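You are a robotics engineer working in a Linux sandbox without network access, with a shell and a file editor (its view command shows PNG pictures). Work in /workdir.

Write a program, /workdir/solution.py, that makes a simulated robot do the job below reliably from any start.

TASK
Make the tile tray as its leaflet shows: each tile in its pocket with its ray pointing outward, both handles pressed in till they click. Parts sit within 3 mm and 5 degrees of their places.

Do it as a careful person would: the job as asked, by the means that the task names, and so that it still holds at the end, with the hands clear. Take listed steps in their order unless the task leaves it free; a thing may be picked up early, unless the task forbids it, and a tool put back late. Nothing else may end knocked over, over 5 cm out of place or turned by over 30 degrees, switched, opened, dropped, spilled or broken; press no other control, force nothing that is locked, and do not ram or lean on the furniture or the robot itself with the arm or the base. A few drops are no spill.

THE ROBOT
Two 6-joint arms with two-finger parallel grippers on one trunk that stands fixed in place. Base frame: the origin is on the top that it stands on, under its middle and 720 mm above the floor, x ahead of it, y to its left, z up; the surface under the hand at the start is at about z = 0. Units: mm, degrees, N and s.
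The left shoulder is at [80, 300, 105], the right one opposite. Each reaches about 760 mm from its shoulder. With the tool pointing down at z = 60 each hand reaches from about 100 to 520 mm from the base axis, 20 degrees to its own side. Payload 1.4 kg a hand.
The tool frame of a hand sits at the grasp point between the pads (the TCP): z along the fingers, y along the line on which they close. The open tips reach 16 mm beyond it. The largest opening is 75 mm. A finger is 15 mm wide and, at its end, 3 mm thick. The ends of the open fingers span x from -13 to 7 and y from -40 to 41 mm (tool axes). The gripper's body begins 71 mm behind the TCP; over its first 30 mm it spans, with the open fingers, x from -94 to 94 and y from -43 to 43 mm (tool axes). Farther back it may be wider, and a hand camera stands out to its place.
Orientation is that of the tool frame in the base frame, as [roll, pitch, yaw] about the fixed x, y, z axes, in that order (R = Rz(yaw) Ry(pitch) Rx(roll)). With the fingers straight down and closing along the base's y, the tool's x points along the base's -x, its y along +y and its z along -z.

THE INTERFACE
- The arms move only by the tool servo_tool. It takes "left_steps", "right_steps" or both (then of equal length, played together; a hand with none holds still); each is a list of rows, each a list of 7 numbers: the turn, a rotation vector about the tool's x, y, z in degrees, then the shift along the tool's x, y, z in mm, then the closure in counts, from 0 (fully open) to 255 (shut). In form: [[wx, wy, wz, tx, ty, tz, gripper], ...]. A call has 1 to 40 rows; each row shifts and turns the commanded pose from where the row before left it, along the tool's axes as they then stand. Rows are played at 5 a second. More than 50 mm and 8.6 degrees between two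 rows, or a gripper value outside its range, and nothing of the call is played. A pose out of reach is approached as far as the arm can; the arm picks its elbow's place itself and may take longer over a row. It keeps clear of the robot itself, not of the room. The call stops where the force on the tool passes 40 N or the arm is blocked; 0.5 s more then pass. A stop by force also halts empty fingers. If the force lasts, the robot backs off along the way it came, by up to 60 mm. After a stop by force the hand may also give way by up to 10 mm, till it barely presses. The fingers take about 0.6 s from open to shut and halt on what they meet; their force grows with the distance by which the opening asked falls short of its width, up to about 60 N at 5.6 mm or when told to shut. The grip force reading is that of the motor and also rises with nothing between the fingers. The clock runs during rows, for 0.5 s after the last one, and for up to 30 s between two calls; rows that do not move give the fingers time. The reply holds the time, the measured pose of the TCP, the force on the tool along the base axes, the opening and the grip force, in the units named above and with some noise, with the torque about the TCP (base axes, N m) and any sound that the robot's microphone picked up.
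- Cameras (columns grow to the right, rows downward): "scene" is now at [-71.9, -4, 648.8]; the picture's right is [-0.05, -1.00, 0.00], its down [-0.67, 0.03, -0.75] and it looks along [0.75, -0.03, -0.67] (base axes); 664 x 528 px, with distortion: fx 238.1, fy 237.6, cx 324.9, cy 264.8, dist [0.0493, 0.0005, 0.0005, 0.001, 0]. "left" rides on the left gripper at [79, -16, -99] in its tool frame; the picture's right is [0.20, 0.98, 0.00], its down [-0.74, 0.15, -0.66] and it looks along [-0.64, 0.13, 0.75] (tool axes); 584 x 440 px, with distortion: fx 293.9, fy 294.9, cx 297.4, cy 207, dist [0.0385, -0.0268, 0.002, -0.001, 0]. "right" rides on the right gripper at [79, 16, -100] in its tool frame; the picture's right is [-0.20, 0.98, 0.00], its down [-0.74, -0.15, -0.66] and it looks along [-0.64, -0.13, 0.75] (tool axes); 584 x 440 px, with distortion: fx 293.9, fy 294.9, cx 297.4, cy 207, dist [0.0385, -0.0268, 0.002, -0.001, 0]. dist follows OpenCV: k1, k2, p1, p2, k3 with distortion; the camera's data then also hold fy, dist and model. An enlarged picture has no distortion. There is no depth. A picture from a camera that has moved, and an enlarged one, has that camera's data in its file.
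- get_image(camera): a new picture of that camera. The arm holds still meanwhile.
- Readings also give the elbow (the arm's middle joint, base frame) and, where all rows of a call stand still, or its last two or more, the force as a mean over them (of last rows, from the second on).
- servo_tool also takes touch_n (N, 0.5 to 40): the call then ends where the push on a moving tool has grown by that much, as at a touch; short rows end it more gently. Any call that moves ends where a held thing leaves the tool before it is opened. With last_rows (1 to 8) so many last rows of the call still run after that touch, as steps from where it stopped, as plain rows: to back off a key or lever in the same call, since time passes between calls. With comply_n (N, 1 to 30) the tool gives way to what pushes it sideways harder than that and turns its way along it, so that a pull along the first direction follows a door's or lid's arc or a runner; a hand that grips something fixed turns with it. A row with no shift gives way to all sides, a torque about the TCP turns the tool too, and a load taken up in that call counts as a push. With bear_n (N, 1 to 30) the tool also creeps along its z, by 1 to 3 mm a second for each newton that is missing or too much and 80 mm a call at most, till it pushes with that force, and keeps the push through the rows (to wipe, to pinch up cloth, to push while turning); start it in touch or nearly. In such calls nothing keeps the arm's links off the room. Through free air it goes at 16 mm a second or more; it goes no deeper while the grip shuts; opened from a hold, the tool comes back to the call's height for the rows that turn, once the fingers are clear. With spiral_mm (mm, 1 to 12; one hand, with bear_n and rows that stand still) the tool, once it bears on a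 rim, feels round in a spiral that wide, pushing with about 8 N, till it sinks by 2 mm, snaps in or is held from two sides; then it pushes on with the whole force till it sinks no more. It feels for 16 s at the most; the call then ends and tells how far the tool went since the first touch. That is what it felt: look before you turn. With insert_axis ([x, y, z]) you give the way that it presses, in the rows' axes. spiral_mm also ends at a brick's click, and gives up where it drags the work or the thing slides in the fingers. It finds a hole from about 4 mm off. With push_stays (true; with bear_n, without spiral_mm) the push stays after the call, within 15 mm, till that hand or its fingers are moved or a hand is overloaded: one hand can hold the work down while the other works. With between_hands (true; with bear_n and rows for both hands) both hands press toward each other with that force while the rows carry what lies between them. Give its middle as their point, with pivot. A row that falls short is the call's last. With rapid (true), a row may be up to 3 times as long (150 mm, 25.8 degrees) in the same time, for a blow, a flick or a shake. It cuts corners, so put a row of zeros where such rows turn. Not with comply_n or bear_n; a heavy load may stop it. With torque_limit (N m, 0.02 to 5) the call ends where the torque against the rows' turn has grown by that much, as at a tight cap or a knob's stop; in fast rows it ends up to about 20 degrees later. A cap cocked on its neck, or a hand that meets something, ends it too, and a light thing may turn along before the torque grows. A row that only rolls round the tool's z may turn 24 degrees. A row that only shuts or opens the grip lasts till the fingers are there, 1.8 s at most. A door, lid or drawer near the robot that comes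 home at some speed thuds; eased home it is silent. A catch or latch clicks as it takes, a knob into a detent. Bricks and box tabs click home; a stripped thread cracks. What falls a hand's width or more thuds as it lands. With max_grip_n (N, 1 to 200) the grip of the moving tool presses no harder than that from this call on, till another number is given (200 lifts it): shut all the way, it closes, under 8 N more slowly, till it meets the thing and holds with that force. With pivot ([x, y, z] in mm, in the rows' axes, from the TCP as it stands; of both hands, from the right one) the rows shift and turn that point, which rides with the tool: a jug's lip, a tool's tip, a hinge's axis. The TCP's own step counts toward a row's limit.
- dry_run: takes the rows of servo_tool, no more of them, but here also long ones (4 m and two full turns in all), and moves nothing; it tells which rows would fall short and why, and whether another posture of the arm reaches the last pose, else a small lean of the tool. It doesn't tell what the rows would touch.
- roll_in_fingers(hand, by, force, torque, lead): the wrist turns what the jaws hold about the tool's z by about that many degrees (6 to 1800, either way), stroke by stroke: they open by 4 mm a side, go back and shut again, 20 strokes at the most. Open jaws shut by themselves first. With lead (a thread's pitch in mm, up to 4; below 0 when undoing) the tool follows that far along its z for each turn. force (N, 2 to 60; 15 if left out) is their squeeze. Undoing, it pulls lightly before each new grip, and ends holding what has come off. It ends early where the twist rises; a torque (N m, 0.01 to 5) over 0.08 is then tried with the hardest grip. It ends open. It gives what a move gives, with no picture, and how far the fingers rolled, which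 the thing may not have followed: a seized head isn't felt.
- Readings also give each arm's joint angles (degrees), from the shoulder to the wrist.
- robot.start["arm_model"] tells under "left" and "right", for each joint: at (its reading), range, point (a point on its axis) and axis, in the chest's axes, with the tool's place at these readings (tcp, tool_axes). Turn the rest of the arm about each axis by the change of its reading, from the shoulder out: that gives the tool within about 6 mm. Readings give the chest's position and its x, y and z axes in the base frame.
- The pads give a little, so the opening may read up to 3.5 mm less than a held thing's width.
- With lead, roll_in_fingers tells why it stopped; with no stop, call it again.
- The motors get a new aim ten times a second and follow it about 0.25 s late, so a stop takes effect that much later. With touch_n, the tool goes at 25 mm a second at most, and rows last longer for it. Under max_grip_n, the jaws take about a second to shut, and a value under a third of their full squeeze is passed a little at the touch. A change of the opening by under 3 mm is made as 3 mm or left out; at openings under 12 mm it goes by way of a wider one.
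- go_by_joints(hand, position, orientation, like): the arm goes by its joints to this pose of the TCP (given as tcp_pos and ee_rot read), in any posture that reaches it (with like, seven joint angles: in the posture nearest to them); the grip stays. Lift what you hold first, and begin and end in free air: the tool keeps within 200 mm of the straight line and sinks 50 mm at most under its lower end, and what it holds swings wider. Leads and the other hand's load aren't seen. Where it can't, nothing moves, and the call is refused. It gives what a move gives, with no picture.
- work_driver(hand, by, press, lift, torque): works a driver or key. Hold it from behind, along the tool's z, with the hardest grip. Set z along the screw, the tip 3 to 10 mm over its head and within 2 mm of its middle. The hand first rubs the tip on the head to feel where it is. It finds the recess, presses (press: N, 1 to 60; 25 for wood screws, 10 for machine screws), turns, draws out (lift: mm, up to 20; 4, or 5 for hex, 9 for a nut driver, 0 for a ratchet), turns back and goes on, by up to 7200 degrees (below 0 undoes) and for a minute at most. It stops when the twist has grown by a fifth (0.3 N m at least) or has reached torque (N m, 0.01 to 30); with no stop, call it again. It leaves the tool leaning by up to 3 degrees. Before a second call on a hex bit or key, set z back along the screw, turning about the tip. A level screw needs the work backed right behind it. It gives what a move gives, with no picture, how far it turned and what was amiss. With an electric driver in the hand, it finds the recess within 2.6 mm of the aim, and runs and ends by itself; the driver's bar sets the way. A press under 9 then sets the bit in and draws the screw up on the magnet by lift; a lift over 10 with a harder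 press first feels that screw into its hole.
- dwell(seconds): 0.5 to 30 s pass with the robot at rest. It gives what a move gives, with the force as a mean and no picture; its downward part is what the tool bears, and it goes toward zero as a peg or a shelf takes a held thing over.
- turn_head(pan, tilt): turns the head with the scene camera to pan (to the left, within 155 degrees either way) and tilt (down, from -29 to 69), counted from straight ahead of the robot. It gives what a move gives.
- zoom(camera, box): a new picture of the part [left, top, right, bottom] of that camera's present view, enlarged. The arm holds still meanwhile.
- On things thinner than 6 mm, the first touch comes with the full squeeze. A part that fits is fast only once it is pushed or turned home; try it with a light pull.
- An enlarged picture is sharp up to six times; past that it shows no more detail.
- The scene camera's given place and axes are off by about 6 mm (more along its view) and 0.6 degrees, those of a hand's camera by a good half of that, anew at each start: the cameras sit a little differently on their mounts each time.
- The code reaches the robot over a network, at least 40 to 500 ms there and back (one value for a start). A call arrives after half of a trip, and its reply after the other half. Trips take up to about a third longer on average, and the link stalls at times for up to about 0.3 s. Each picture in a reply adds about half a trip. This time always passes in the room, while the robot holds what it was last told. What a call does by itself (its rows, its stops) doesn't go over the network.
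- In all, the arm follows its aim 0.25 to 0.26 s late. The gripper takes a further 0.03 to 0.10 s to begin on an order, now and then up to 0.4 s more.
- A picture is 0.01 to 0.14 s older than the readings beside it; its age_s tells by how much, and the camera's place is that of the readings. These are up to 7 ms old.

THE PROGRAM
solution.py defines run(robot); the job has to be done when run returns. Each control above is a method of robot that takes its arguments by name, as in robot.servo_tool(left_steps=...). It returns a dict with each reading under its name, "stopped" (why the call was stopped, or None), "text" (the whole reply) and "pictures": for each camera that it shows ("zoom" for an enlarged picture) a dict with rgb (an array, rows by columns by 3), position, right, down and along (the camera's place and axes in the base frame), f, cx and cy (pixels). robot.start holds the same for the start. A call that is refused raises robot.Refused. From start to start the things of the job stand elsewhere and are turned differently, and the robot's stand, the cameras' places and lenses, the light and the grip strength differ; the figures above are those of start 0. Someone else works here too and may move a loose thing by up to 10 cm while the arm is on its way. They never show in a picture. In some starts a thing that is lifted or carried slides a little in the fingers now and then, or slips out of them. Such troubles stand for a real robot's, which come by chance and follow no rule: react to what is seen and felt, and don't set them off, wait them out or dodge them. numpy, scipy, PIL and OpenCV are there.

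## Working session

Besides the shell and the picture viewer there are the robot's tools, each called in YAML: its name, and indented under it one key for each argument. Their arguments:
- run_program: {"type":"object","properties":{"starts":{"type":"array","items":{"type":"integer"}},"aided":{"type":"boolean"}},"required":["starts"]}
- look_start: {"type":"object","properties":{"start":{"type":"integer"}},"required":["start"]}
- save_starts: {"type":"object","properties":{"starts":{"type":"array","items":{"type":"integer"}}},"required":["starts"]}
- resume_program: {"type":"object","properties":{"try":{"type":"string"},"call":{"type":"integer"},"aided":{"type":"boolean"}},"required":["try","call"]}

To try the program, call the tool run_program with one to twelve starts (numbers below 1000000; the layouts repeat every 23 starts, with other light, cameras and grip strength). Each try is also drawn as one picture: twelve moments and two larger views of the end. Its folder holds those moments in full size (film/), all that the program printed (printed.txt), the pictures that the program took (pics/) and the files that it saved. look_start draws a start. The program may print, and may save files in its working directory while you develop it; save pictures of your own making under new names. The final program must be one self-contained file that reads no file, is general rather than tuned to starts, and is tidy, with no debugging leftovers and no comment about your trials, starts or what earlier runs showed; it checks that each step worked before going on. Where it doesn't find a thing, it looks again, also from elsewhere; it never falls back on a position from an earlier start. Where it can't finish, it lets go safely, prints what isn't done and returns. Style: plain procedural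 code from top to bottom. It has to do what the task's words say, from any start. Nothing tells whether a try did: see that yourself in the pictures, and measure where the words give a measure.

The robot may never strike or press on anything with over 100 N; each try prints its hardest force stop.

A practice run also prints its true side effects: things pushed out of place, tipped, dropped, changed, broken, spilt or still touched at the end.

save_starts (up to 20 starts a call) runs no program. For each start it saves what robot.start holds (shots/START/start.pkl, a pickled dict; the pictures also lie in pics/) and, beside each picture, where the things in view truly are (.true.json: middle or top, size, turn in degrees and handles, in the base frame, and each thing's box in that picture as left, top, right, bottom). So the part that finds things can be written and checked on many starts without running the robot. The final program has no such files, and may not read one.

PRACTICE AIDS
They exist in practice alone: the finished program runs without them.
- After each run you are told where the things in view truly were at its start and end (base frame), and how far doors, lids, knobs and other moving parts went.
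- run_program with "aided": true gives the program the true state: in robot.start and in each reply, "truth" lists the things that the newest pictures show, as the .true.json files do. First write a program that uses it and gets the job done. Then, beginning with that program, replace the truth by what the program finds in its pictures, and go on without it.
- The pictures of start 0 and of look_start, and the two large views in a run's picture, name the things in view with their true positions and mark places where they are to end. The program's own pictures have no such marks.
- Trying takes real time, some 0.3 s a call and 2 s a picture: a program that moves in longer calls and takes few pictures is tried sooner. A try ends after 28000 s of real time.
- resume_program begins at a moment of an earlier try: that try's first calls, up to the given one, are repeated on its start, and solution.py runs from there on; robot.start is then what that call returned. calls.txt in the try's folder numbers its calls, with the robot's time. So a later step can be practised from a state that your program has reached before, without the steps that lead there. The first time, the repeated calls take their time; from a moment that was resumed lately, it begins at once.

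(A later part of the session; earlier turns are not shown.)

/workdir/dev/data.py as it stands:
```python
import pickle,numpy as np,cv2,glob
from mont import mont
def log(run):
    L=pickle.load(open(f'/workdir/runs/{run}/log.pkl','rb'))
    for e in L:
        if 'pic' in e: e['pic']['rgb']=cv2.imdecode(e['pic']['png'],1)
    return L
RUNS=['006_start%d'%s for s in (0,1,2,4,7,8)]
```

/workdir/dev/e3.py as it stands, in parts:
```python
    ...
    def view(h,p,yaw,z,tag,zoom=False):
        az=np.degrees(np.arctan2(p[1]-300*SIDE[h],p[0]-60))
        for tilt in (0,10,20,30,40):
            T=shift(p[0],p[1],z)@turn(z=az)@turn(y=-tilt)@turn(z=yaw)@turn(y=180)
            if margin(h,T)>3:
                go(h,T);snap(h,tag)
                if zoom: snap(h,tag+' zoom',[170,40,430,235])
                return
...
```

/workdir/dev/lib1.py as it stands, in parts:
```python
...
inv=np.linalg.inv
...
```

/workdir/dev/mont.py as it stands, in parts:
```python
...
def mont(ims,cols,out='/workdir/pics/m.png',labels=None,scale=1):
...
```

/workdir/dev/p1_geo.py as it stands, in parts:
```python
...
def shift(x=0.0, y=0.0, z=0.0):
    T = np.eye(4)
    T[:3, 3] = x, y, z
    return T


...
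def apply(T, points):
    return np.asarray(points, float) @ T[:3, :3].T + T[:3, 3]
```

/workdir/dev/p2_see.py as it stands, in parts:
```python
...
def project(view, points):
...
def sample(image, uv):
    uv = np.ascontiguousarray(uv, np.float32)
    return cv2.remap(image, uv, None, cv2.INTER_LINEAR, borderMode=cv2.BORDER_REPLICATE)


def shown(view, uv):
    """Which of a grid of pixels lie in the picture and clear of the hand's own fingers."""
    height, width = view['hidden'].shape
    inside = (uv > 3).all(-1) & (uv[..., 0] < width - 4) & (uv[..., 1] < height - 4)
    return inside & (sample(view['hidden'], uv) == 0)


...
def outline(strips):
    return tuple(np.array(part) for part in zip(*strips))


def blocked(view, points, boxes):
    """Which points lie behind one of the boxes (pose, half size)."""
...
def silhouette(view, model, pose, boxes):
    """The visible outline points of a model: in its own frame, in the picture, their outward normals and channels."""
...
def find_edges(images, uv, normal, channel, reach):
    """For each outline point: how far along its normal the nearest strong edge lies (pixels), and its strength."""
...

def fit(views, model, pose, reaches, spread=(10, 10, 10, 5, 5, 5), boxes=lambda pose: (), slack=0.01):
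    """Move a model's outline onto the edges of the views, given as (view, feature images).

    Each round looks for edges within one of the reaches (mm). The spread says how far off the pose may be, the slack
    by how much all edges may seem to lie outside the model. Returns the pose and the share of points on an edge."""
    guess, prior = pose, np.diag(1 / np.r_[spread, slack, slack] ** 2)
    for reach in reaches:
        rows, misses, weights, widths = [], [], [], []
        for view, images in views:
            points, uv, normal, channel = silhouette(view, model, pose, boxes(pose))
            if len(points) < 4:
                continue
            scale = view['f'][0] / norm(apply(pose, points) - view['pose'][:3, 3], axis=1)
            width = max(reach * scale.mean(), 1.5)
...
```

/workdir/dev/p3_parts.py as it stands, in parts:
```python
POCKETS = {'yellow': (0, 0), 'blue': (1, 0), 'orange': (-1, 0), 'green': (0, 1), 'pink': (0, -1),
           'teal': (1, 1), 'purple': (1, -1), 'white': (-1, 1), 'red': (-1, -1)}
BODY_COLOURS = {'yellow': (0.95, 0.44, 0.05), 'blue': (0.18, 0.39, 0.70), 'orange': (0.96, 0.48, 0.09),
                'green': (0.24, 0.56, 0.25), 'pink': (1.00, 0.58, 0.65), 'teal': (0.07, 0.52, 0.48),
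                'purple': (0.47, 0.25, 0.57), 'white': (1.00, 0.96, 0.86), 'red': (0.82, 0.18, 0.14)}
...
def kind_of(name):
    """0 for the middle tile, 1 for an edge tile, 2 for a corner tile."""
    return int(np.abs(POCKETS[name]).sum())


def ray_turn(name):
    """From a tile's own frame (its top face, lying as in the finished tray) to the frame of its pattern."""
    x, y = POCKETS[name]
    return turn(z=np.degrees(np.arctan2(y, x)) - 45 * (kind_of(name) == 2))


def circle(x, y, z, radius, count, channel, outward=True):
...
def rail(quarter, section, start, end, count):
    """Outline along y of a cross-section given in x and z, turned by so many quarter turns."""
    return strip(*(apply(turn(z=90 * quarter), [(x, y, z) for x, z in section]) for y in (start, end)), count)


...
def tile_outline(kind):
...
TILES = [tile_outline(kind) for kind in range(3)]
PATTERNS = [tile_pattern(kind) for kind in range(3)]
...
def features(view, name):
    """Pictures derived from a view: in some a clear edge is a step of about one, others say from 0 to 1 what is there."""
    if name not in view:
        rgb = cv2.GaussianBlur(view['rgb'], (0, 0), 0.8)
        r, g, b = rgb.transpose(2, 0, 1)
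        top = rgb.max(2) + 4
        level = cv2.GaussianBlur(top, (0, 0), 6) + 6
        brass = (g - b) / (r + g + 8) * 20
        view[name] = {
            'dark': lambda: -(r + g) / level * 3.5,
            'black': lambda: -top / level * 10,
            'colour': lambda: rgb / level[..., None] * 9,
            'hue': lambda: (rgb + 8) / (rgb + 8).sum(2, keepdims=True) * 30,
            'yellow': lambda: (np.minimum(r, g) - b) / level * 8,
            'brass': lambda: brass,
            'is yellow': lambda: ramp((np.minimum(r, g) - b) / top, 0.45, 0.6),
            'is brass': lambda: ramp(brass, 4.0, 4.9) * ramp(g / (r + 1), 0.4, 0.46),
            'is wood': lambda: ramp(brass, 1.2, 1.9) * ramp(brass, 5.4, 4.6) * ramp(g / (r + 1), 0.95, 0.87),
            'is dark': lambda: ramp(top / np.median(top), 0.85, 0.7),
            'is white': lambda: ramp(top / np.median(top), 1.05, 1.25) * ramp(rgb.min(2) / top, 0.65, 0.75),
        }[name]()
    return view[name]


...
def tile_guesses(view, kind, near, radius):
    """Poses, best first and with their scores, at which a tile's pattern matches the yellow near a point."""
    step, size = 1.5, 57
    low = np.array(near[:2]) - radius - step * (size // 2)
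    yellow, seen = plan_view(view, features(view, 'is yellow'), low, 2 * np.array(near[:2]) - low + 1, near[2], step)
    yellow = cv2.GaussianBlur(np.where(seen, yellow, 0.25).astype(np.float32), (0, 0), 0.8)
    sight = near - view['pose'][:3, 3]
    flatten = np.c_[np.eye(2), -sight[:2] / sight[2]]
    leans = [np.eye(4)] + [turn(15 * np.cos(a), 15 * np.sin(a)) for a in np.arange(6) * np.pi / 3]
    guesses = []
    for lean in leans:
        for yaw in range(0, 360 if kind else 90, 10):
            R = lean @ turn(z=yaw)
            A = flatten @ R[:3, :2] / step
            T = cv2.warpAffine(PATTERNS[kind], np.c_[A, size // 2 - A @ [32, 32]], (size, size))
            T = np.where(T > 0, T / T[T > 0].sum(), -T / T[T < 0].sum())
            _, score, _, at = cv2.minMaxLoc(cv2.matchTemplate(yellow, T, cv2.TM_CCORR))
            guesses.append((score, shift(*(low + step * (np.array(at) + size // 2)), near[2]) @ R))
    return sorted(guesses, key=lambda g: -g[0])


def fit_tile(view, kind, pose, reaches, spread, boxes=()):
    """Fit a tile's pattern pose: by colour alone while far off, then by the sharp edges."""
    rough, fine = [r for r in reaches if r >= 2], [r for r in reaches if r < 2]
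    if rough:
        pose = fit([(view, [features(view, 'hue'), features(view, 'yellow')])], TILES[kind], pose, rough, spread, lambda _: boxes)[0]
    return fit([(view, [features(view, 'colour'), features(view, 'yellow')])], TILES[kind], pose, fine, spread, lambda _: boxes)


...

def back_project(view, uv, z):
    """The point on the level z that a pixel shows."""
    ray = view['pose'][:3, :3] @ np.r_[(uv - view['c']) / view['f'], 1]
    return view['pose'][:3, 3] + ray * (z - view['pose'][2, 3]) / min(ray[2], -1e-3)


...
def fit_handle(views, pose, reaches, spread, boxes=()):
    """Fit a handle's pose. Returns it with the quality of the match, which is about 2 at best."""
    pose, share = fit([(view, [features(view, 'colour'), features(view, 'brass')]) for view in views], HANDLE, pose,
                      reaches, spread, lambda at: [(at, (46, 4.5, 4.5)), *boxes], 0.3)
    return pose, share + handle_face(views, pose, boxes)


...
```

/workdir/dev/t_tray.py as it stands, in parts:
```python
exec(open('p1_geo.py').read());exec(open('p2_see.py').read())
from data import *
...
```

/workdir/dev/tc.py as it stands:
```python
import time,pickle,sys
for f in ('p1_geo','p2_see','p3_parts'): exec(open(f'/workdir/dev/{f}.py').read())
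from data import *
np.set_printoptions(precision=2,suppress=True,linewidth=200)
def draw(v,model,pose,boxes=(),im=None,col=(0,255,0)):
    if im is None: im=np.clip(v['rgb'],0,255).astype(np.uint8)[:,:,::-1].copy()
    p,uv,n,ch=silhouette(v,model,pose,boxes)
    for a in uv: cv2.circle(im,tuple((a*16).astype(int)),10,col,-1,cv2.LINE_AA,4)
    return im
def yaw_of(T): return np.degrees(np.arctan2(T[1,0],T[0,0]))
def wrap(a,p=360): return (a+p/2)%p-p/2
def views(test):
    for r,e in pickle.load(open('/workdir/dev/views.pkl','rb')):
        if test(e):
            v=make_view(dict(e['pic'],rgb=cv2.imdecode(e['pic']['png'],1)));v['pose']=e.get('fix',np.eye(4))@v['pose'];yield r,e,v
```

View /workdir/pics/m.png

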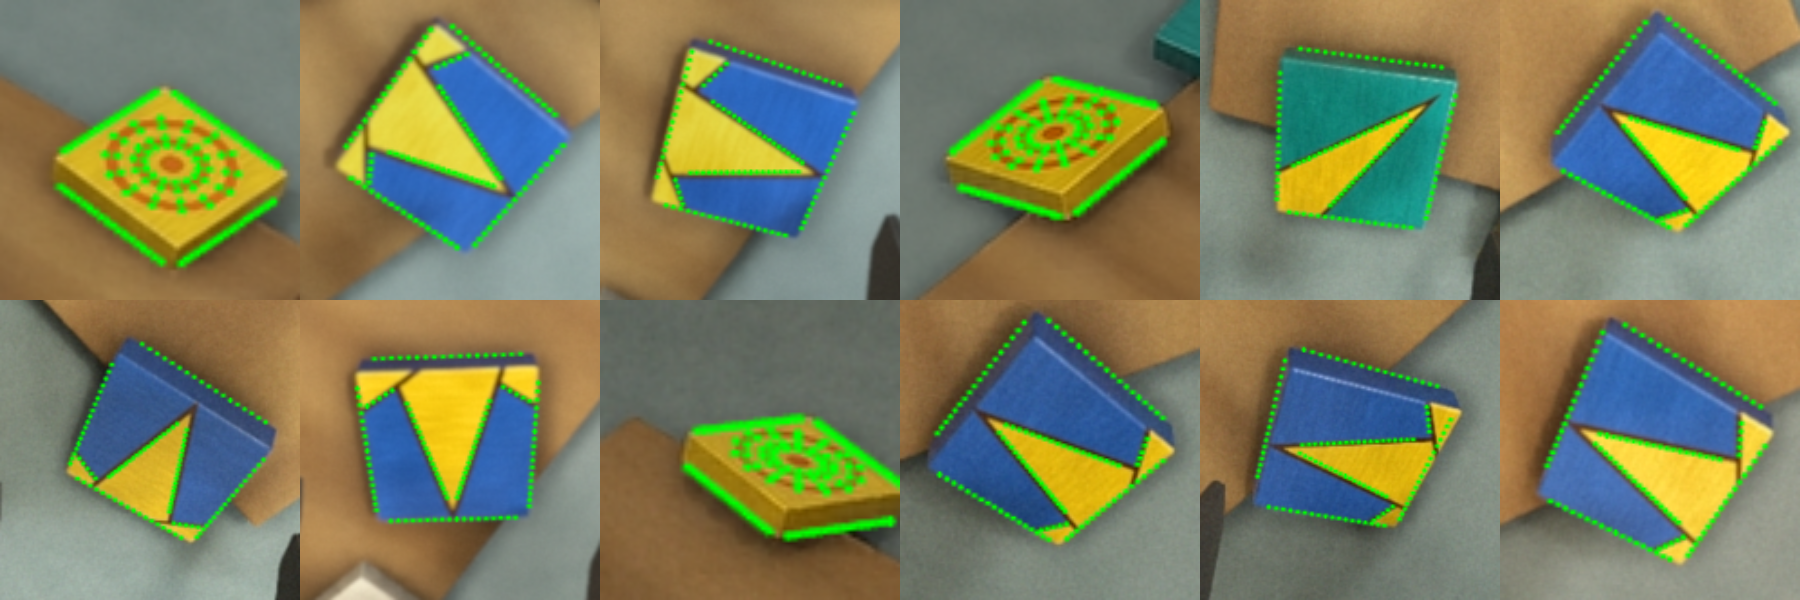

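```bash
cd /workdir/dev; python3 - <<'E'
s=open('p3_parts.py').read()
s=s.replace("'yellow': lambda: (np.minimum(r, g) - b) / level * 8,","'yellow': lambda: np.maximum(np.minimum(r, g) - b, 0) / level * 8,")
a=s.index("def fit_tile");b=s.index("def back_project")
s=s[:a]+'''def fit_tile(view, kind, pose, spread, boxes=(), rough=(4, 3, 2)):
    """Fit a tile's pattern pose, by hue while far off and then by its sharp edges.

    Returns the name that its colour gives it, its pose and the quality of the match (2 at best), or None."""
    for feature, reaches in (('hue', rough), ('colour', (1.5, 1, 0.7, 0.5))):
        images = [features(view, feature), features(view, 'yellow')]
        pose, share = fit([(view, images)], TILES[kind], pose, reaches, spread, lambda _: boxes, (0.03, 0.3))
    y, x = np.nonzero(abs(cv2.blur(PATTERNS[kind], (3, 3))) > 0.95)
    points = apply(pose, np.c_[x - 32, y - 32, 0 * x])
    uv = project(view, points)[None]
    seen = shown(view, uv)[0] & ~blocked(view, points, boxes)
    rgb, ray = sample(view['rgb'], uv)[0][seen], PATTERNS[kind][y, x][seen] > 0
    if min(ray.sum(), (~ray).sum()) < 80 or share < 0.5:
        return None
    yellowness = (rgb[:, :2].min(1) - rgb[:, 2]) / (rgb.max(1) + 4)
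    match = np.corrcoef(yellowness, ray)[0, 1]
    body = np.median(rgb[~ray], 0) / (np.median(rgb[ray, 0]) + 1)
    off, name = min((norm(body - BODY_COLOURS[name]), name) for name in POCKETS if kind_of(name) == kind)
    if match > 0.6 and off < 0.33 and np.median(yellowness[ray]) > 0.45:
        return name, pose @ inv(ray_turn(name)), share + match


def find_tile(view, kind, near, radius, spread=(10, 10, 10, 10, 10, 10), boxes=()):
    """The best tile of a kind near a point, as fit_tile gives it."""
    guesses = [pose for score, pose in tile_guesses(view, kind, np.array(near, float), radius)[:4] if score > (0.35 if kind else 0.15)]
    found = [tile for tile in (fit_tile(view, kind, pose, spread, boxes) for pose in guesses) if tile]
    return max(found, key=lambda tile: tile[2], default=None)


'''+s[b:]
s=s.replace("*boxes], 0.3)","*boxes], (0.3, 0.3))")
open('p3_parts.py','w').write(s)
s=open('p2_see.py').read()
s=s.replace("slack=0.01)","slack=(0.01, 0.01))").replace("np.r_[spread, slack, slack]","np.r_[spread, slack]").replace("by how much all edges may seem","by how much all edges of a channel may seem")
open('p2_see.py','w').write(s)
E
cat > t_tile.py <<'E'
from tc import *
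R={};bad=[];lab=[]
for r,e,v in views(lambda e:' tile' in e['tag']):
    name=e['tag'].split()[0];t=[t for t in e['truth'] if t['name']==name+' tile'];k=kind_of(name)
    if not t: continue
    t=t[0];f=find_tile(v,k,[*t['centre'][:2],20],30)
    if not f or f[0]!=name: print('FAIL',r,e['tag'],f and f[0]);continue
    P=f[1]@ray_turn(name);im=[features(v,'colour'),features(v,'yellow')]
    p,uv,n,ch=silhouette(v,TILES[k],P,());m,st=find_edges(im,uv,n,ch,3);m=m*norm(apply(P,p)-v['pose'][:3,3],axis=1)/v['f'][0]
    dz=apply(f[1],[0,0,-5])[2]-t['centre'][2];tl=np.degrees(np.arccos(f[1][2,2]))-t['tilt']
    if e['cam']=='left':R.setdefault((name,bool(e['box'])),[]).append([f[2],dz,abs(tl),np.median(m[ch==0]),np.median(m[ch==1])])
    if f[2]<1.7 or (e['cam']=='left' and (abs(dz)>3 or abs(tl)>3)): print(r,e['tag'],t['tilt'],np.round([f[2],dz,tl],1));bad.append(draw(v,TILES[k],P));lab.append(r+e['tag'])
for k,a in R.items():print(k,np.mean(a,0),np.std(a,0)[1:3])
if bad: mont(bad[:12],4,labels=lab[:12],scale=.7)
E
python3 t_tile.py; python3 t_sur.py | grep -c MISS
```

```text
006_start0 blue tile 0 [ 1.9 -3.2  3. ]
006_start0 white tile 0 [2.  4.1 0.6]
006_start0 red tile 0 [ 2.  -1.   3.5]
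006_start0 red tile zoom 0 [ 1.8 -2.6  6.3]
006_start1 teal tile 0 [ 1.9 -3.9  3.1]
006_start1 teal tile 0 [ 2.  -3.6  0.8]
006_start1 teal tile zoom 0 [ 2.  -3.1  0.7]
006_start1 white tile 0 [ 2.  -3.3  1.7]
006_start1 red tile 0 [ 2.  -3.   0.4]
006_start1 red tile zoom 0 [ 2.  -3.6  0.3]
006_start2 teal tile 0 [ 1.9 -5.8  2.3]
006_start4 yellow tile 18 [ 2.   3.2 -0.6]
006_start4 yellow tile zoom 18 [ 2.   3.1 -0.3]
FAIL 006_start4 pink tile None
FAIL 006_start4 pink tile zoom None
006_start4 white tile 0 [ 1.9 -1.   3.5]
006_start4 red tile zoom 0 [ 1.8 -3.   4.8]
006_start7 teal tile 0 [ 2.  -4.4  2.2]
006_start7 blue tile 0 [1.9 3.1 1. ]
006_start7 white tile 0 [ 2.  -3.   5.4]
006_start7 red tile 0 [ 2.  -6.2  0.7]
006_start8 teal tile 0 [  1.8 -10.6   6.7]
006_start8 teal tile zoom 0 [ 1.7 -8.2  4.9]
006_start8 blue tile zoom 0 [1.9 3.5 0.2]
006_start8 green tile 0 [ 1.6 -6.5  6.8]
006_start8 yellow tile 0 [2.  3.9 1.1]
006_start8 yellow tile 0 [1.9 3.4 0.6]
006_start8 yellow tile zoom 0 [1.9 4.1 0.8]
('teal', False) [ 1.94 -2.29  1.85 -0.01  0.39] [3.49 1.7 ]
('teal', True) [ 1.91 -1.59  1.43  0.01  0.05] [3.45 1.62]
('blue', False) [ 1.91  0.77  1.09 -0.02  0.36] [2.05 0.64]
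('blue', True) [ 1.9   1.35  0.74 -0.01  0.18] [2.04 0.27]
('yellow', False) [ 1.91  1.15  0.73  0.   -0.07] [1.87 0.22]
('yellow', True) [ 1.94  1.62  0.63 -0.   -0.05] [2.03 0.19]
('white', False) [ 1.96  0.05  1.61  0.   -0.06] [2.25 1.46]
('white', True) [ 1.99  1.14  0.71  0.   -0.07] [1.43 0.29]
('red', False) [ 1.99 -0.5   1.2  -0.    0.14] [2.36 0.83]
('red', True) [ 1.92 -1.45  2.72 -0.    0.03] [1.7  2.18]
1
```

```bash
cd /workdir/dev; cat > t_y.py <<'E'
from tc import *
ims=[]
for r,e,v in views(lambda e:' tile' in e['tag']):
    nm=e['tag'].split()[0];k=kind_of(nm)
    t=[t for t in e['truth'] if t['name']==nm+' tile']
    if not t: continue
    c=np.array(t[0]['centre'])+[0,0,5];f=find_tile(v,k,c,30)
    if f and abs(np.degrees(np.arccos(f[1][2,2]))-t[0]['tilt'])>3 and e['cam']=='left' or f and f[2]<1.7:
        u=project(v,[f[1][:3,3]])[0].astype(int);w=int(v['f'][0]*42/norm(c-v['pose'][:3,3]));s=380/(2*w)
        M=np.array([[s,0,-(u[0]-w)*s],[0,s,-(u[1]-w)*s]]);im=cv2.warpAffine(v['rgb'].astype(np.uint8)[:,:,::-1],M,(380,380),flags=cv2.INTER_CUBIC)
        for a in silhouette(v,TILES[k],f[1]@ray_turn(nm),())[1]: cv2.circle(im,tuple((M@np.r_[a,1]).round().astype(int)),1,(255,0,255),-1)
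        ims.append(im)
print(len(ims));mont(ims[:10],5)
E
python3 t_y.py
```

```text
9
```

View /workdir/pics/m.png

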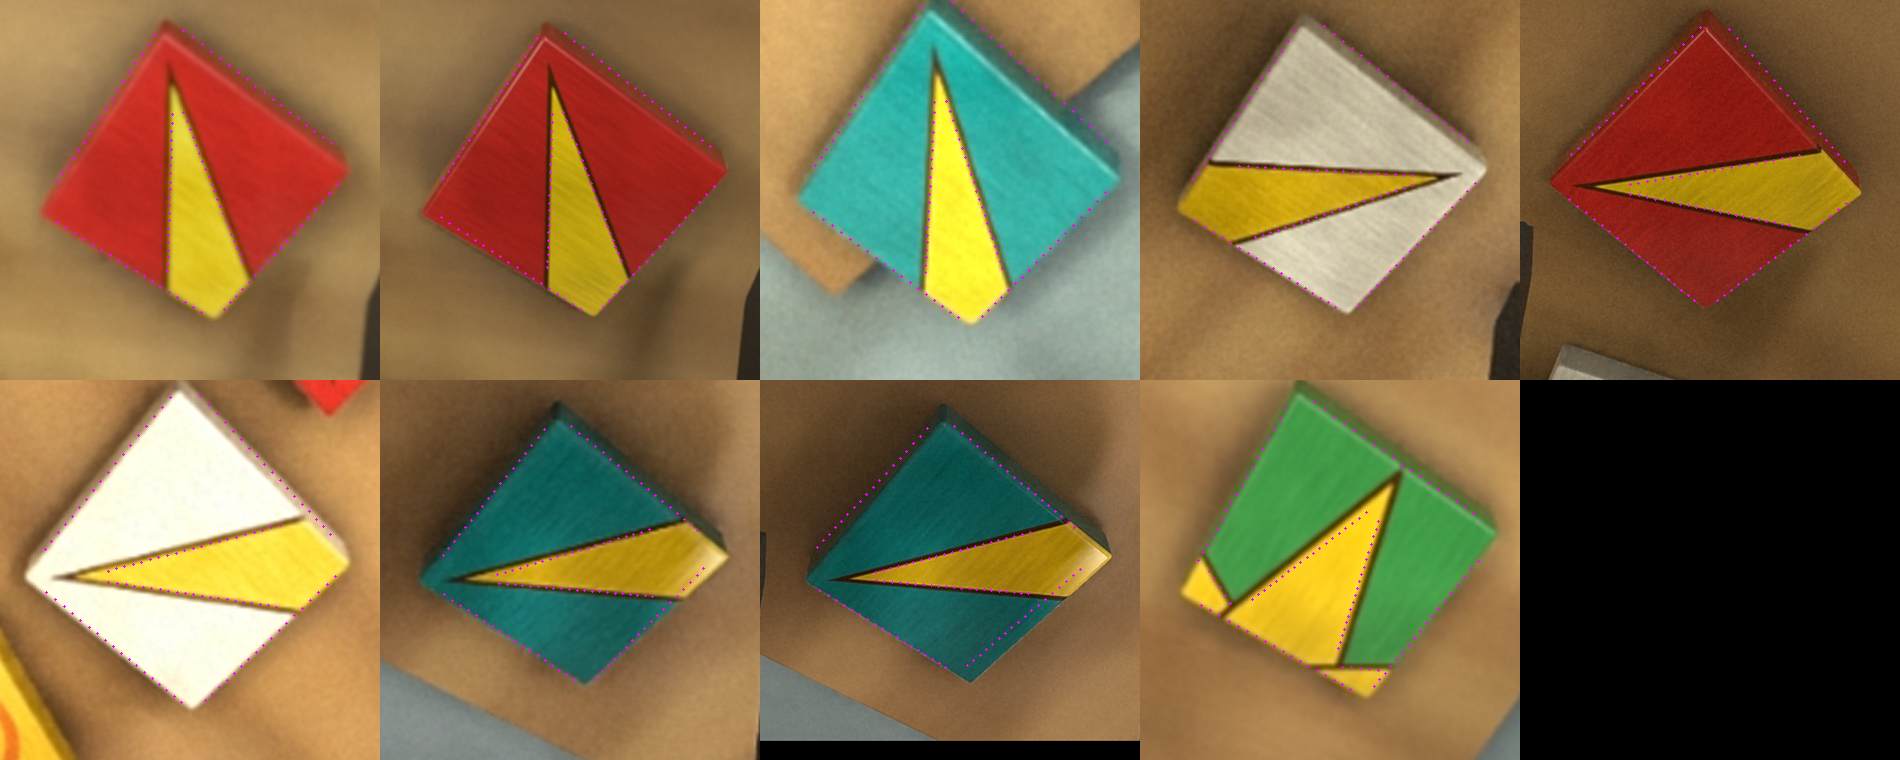

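```bash
cd /workdir/dev; python3 - <<'E'
s=open('p3_parts.py').read()
s=s.replace("""            'hue': lambda: (rgb + 8) / (rgb + 8).sum(2, keepdims=True) * 30,
""","""            'hue': lambda: (rgb + 8) / (rgb + 8).sum(2, keepdims=True) * 30,
            'tint': lambda: np.dstack([(rgb - rgb.mean(2, keepdims=True)) * 16, rgb.mean(2) * 4]) / level[..., None],
""")
s=s.replace("rough=(4, 3, 2)","rough=(6, 4, 3, 2)").replace("('colour', (1.5, 1, 0.7, 0.5))","('tint', (1.5, 1, 0.7, 0.5))")
s=s.replace("""    for lean in leans:
        for yaw in range(0, 360 if kind else 90, 10):""","""    for lean in leans:
        turned = []
        for yaw in range(0, 360 if kind else 90, 10):""")
s=s.replace("""            guesses.append((score, shift(*(low + step * (np.array(at) + size // 2)), near[2]) @ R))
    return sorted(guesses, key=lambda g: -g[0])""","""            turned.append((score, shift(*(low + step * (np.array(at) + size // 2)), near[2]) @ R))
        guesses.append(max(turned, key=lambda g: g[0]))
    return guesses[:1] + sorted(guesses[1:], key=lambda g: -g[0])[:2]""")
s=s.replace("Poses, best first and with their scores, at which a tile's pattern matches the yellow near a point.","A flat pose and two leaning ones, with their scores, at which a tile's pattern matches the yellow near a point.")
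s=s.replace("radius)[:4] if score","radius) if score")
open('p3_parts.py','w').write(s)
E
python3 t_tile.py; python3 t_sur.py | grep MISS
```

```text
006_start0 white tile 0 [2.  4.4 2.4]
006_start0 white tile 0 [ 1.9 -4.5  1. ]
006_start0 white tile zoom 0 [2.  3.1 1.1]
006_start1 teal tile 0 [ 1.9 -4.4  3.3]
006_start1 teal tile 0 [ 2.  -3.8  0.8]
006_start1 teal tile zoom 0 [ 2.  -3.2  0.6]
006_start1 red tile 0 [ 2.  -3.1  0.5]
006_start1 red tile zoom 0 [ 2.  -3.6  0.7]
006_start2 teal tile 0 [ 2.  -6.2  2.1]
006_start4 yellow tile 18 [ 2.   3.3 -0.6]
FAIL 006_start4 pink tile None
FAIL 006_start4 pink tile zoom None
006_start4 white tile 0 [ 2.  -1.   4.3]
006_start4 red tile zoom 0 [ 1.8 -2.9  5.1]
006_start7 teal tile 0 [ 2.  -4.8  3.5]
006_start7 white tile 0 [ 1.9 -4.3  6.2]
006_start7 red tile 0 [ 1.9 -6.   0.8]
006_start8 teal tile 0 [  1.8 -11.2   0.4]
006_start8 teal tile 0 [ 1.8 -9.9  6. ]
006_start8 teal tile zoom 0 [ 1.6 -9.8  6.7]
006_start8 blue tile zoom 0 [ 1.7 -2.8  5.5]
006_start8 green tile 0 [ 1.6 -5.9  6.9]
006_start8 yellow tile 0 [1.9 3.8 1.2]
006_start8 yellow tile 0 [1.9 3.2 0.7]
006_start8 yellow tile zoom 0 [1.9 3.5 0.7]
006_start8 red tile zoom 0 [1.9 0.9 3.1]
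('teal', False) [ 1.92 -3.5   1.89 -0.    0.38] [3.98 1.61]
('teal', True) [ 1.9  -1.84  1.74 -0.03  0.02] [3.99 2.23]
('blue', False) [ 1.9   0.52  1.1  -0.02  0.34] [1.87 0.66]
('blue', True) [1.87 0.15 1.57 0.   0.14] [2.15 1.76]
('yellow', False) [ 1.92  1.09  0.76  0.   -0.07] [1.83 0.22]
('yellow', True) [ 1.95  1.33  0.54  0.02 -0.05] [1.88 0.19]
('white', False) [ 1.93 -0.33  1.94 -0.04 -0.08] [2.74 1.77]
('white', True) [ 1.99  1.27  0.59 -0.02 -0.07] [1.47 0.33]
('red', False) [ 1.96 -0.65  1.07  0.    0.14] [2.32 0.63]
('red', True) [ 1.94 -0.86  2.   -0.02  0.01] [1.75 1.6 ]
   teal 2.0 [ 9. -9. -2.] 0   blue 2.0 [  8. -11.   0.] 2   purple 2.0 [ -2. -13.  -4.] 0   green 2.0 [ -3. -13.  -5.] 0  MISSING {'name': 'yellow tile', 'centre': [516.0, 513.0, 13.0], 'size': [48.0, 48.0, 10.0], 'yaw': -104.0, 'tilt': 18, 'foot_top_z': [0.0, 27.0]}
```

```bash
cd /workdir/dev; cat > t_t2.py <<'E'
from tc import *
D=[]
for r,e,v in views(lambda e:' tile' in e['tag']):
    name=e['tag'].split()[0];t=[t for t in e['truth'] if t['name']==name+' tile'];k=kind_of(name)
    if t and not(name=='pink' and r[-1]=='4'): D.append((r,e,v,name,k,t[0],[g for s,g in tile_guesses(v,k,np.array([*t[0]['centre'][:2],t[0]['centre'][2]+5]),30)]))
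def model(k,top):
    M=tile_outline(k)
    if not top: return M
    edge=[(23.6,-.3)];T=outline([s for q in range(4) for s in rail(q,edge,-21,21,top)])
    return tuple(np.concatenate(p) for p in zip(M,T))
def test(label,stages,top=0,slack=(.03,.3)):
    Ms=[model(k,top) for k in range(3)];res={};t0=time.time()
    for r,e,v,name,k,t,G in D:
        c=[]
        for g in G:
            for st in stages:
                T=g
                for f,re in st: T,sh=fit([(v,[features(v,f),features(v,'yellow')])],Ms[k],T,re,(10,)*6,slack=slack)
                c.append((sh,T))
        sh,T=max(c,key=lambda x:x[0]);res.setdefault((r,name),[]).append((apply(T,[0,0,-5])[2],T[:3,2],sh,bool(e['box'])))
    dz=np.array([x[0]-np.median([y[0] for y in a]) for a in res.values() for x in a]);dn=np.array([np.degrees(norm(x[1]-np.median([y[1] for y in a],0))) for a in res.values() for x in a])
    print(label,'dz',np.percentile(abs(dz),[70,90,97,100]),'tilt',np.percentile(dn,[70,90,97,100]),'share',np.percentile([x[2] for a in res.values() for x in a],[0,5,50]),round((time.time()-t0)/len(D),2))
F=(1.5,1,.7,.5)
test('hue+colour',[[('hue',(4,3,2)),('colour',F)]])
test('colour',[[('colour',(3,2)+F)]])
test('colour top',[[('colour',(3,2)+F)]],12)
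test('both',[[('hue',(4,3,2)),('colour',F)],[('colour',(2.5,)+F)]])
test('both top',[[('hue',(4,3,2)),('colour',F)],[('colour',(2.5,)+F)]],12)
test('tint',[[('tint',(3,2)+F)]])
test('tint top',[[('tint',(3,2)+F)]],12)
E
python3 t_t2.py
```

```text
hue+colour dz [ 0.64  3.02  4.83 10.76] tilt [0.68 1.72 4.83 7.69] share [0.61 0.8  0.95] 0.07
colour dz [ 0.59  2.74  4.69 10.68] tilt [0.62 2.44 4.99 8.69] share [0.61 0.8  0.95] 0.02
colour top dz [0.62 1.72 3.23 8.1 ] tilt [0.88 2.13 4.41 6.38] share [0.67 0.77 0.89] 0.02
both dz [ 0.63  2.75  5.05 10.76] tilt [0.64 1.69 5.15 7.69] share [0.76 0.82 0.95] 0.03
both top dz [0.58 1.85 3.21 8.36] tilt [0.89 2.05 3.66 6.05] share [0.65 0.78 0.9 ] 0.04
tint dz [0.62 2.61 4.67 9.14] tilt [0.67 2.12 3.87 7.56] share [0.72 0.8  0.95] 0.04
tint top dz [0.58 1.5  2.73 5.82] tilt [0.74 1.81 3.81 6.56] share [0.64 0.77 0.87] 0.02
```

```bash
cd /workdir/dev; python3 - <<'E'
s=open('t_t2.py').read();s=s[:s.index("test('hue+colour'")]
s+='''
Ms=[model(k,12) for k in range(3)];res={}
for r,e,v,name,k,t,G in D:
    sh,T=max((fit([(v,[features(v,'tint'),features(v,'yellow')])],Ms[k],g,(3,2)+F,(10,)*6,slack=(.03,.3))[::-1] for g in G),key=lambda x:x[0])
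    res.setdefault((r,name),[]).append((apply(T,[0,0,-5])[2],T,sh,v,k,e))
W=sorted(((abs(x[0]-np.median([y[0] for y in a])),x[0]-np.median([y[0] for y in a]),x) for a in res.values() for x in a),key=lambda w:-w[0])[:10];ims=[];lab=[]
for _,d,(z,T,sh,v,k,e) in W:
    u=project(v,[T[:3,3]])[0].astype(int);w=int(v['f'][0]*40/norm(T[:3,3]-v['pose'][:3,3]));s=380/(2*w)
    M=np.array([[s,0,-(u[0]-w)*s],[0,s,-(u[1]-w)*s]]);im=cv2.warpAffine(v['rgb'].astype(np.uint8)[:,:,::-1],M,(380,380),flags=cv2.INTER_CUBIC)
    for a in silhouette(v,Ms[k],T,())[1]: cv2.circle(im,tuple((M@np.r_[a,1]).round().astype(int)),1,(255,0,255),-1)
    ims.append(im);lab.append('%s %.1f %.2f d=%.0f'%(e['cam'],d,sh,norm(T[:3,3]-v['pose'][:3,3])))
mont(ims,5,labels=lab)
'''
exec(s)
E
```

```text
(no output)
```

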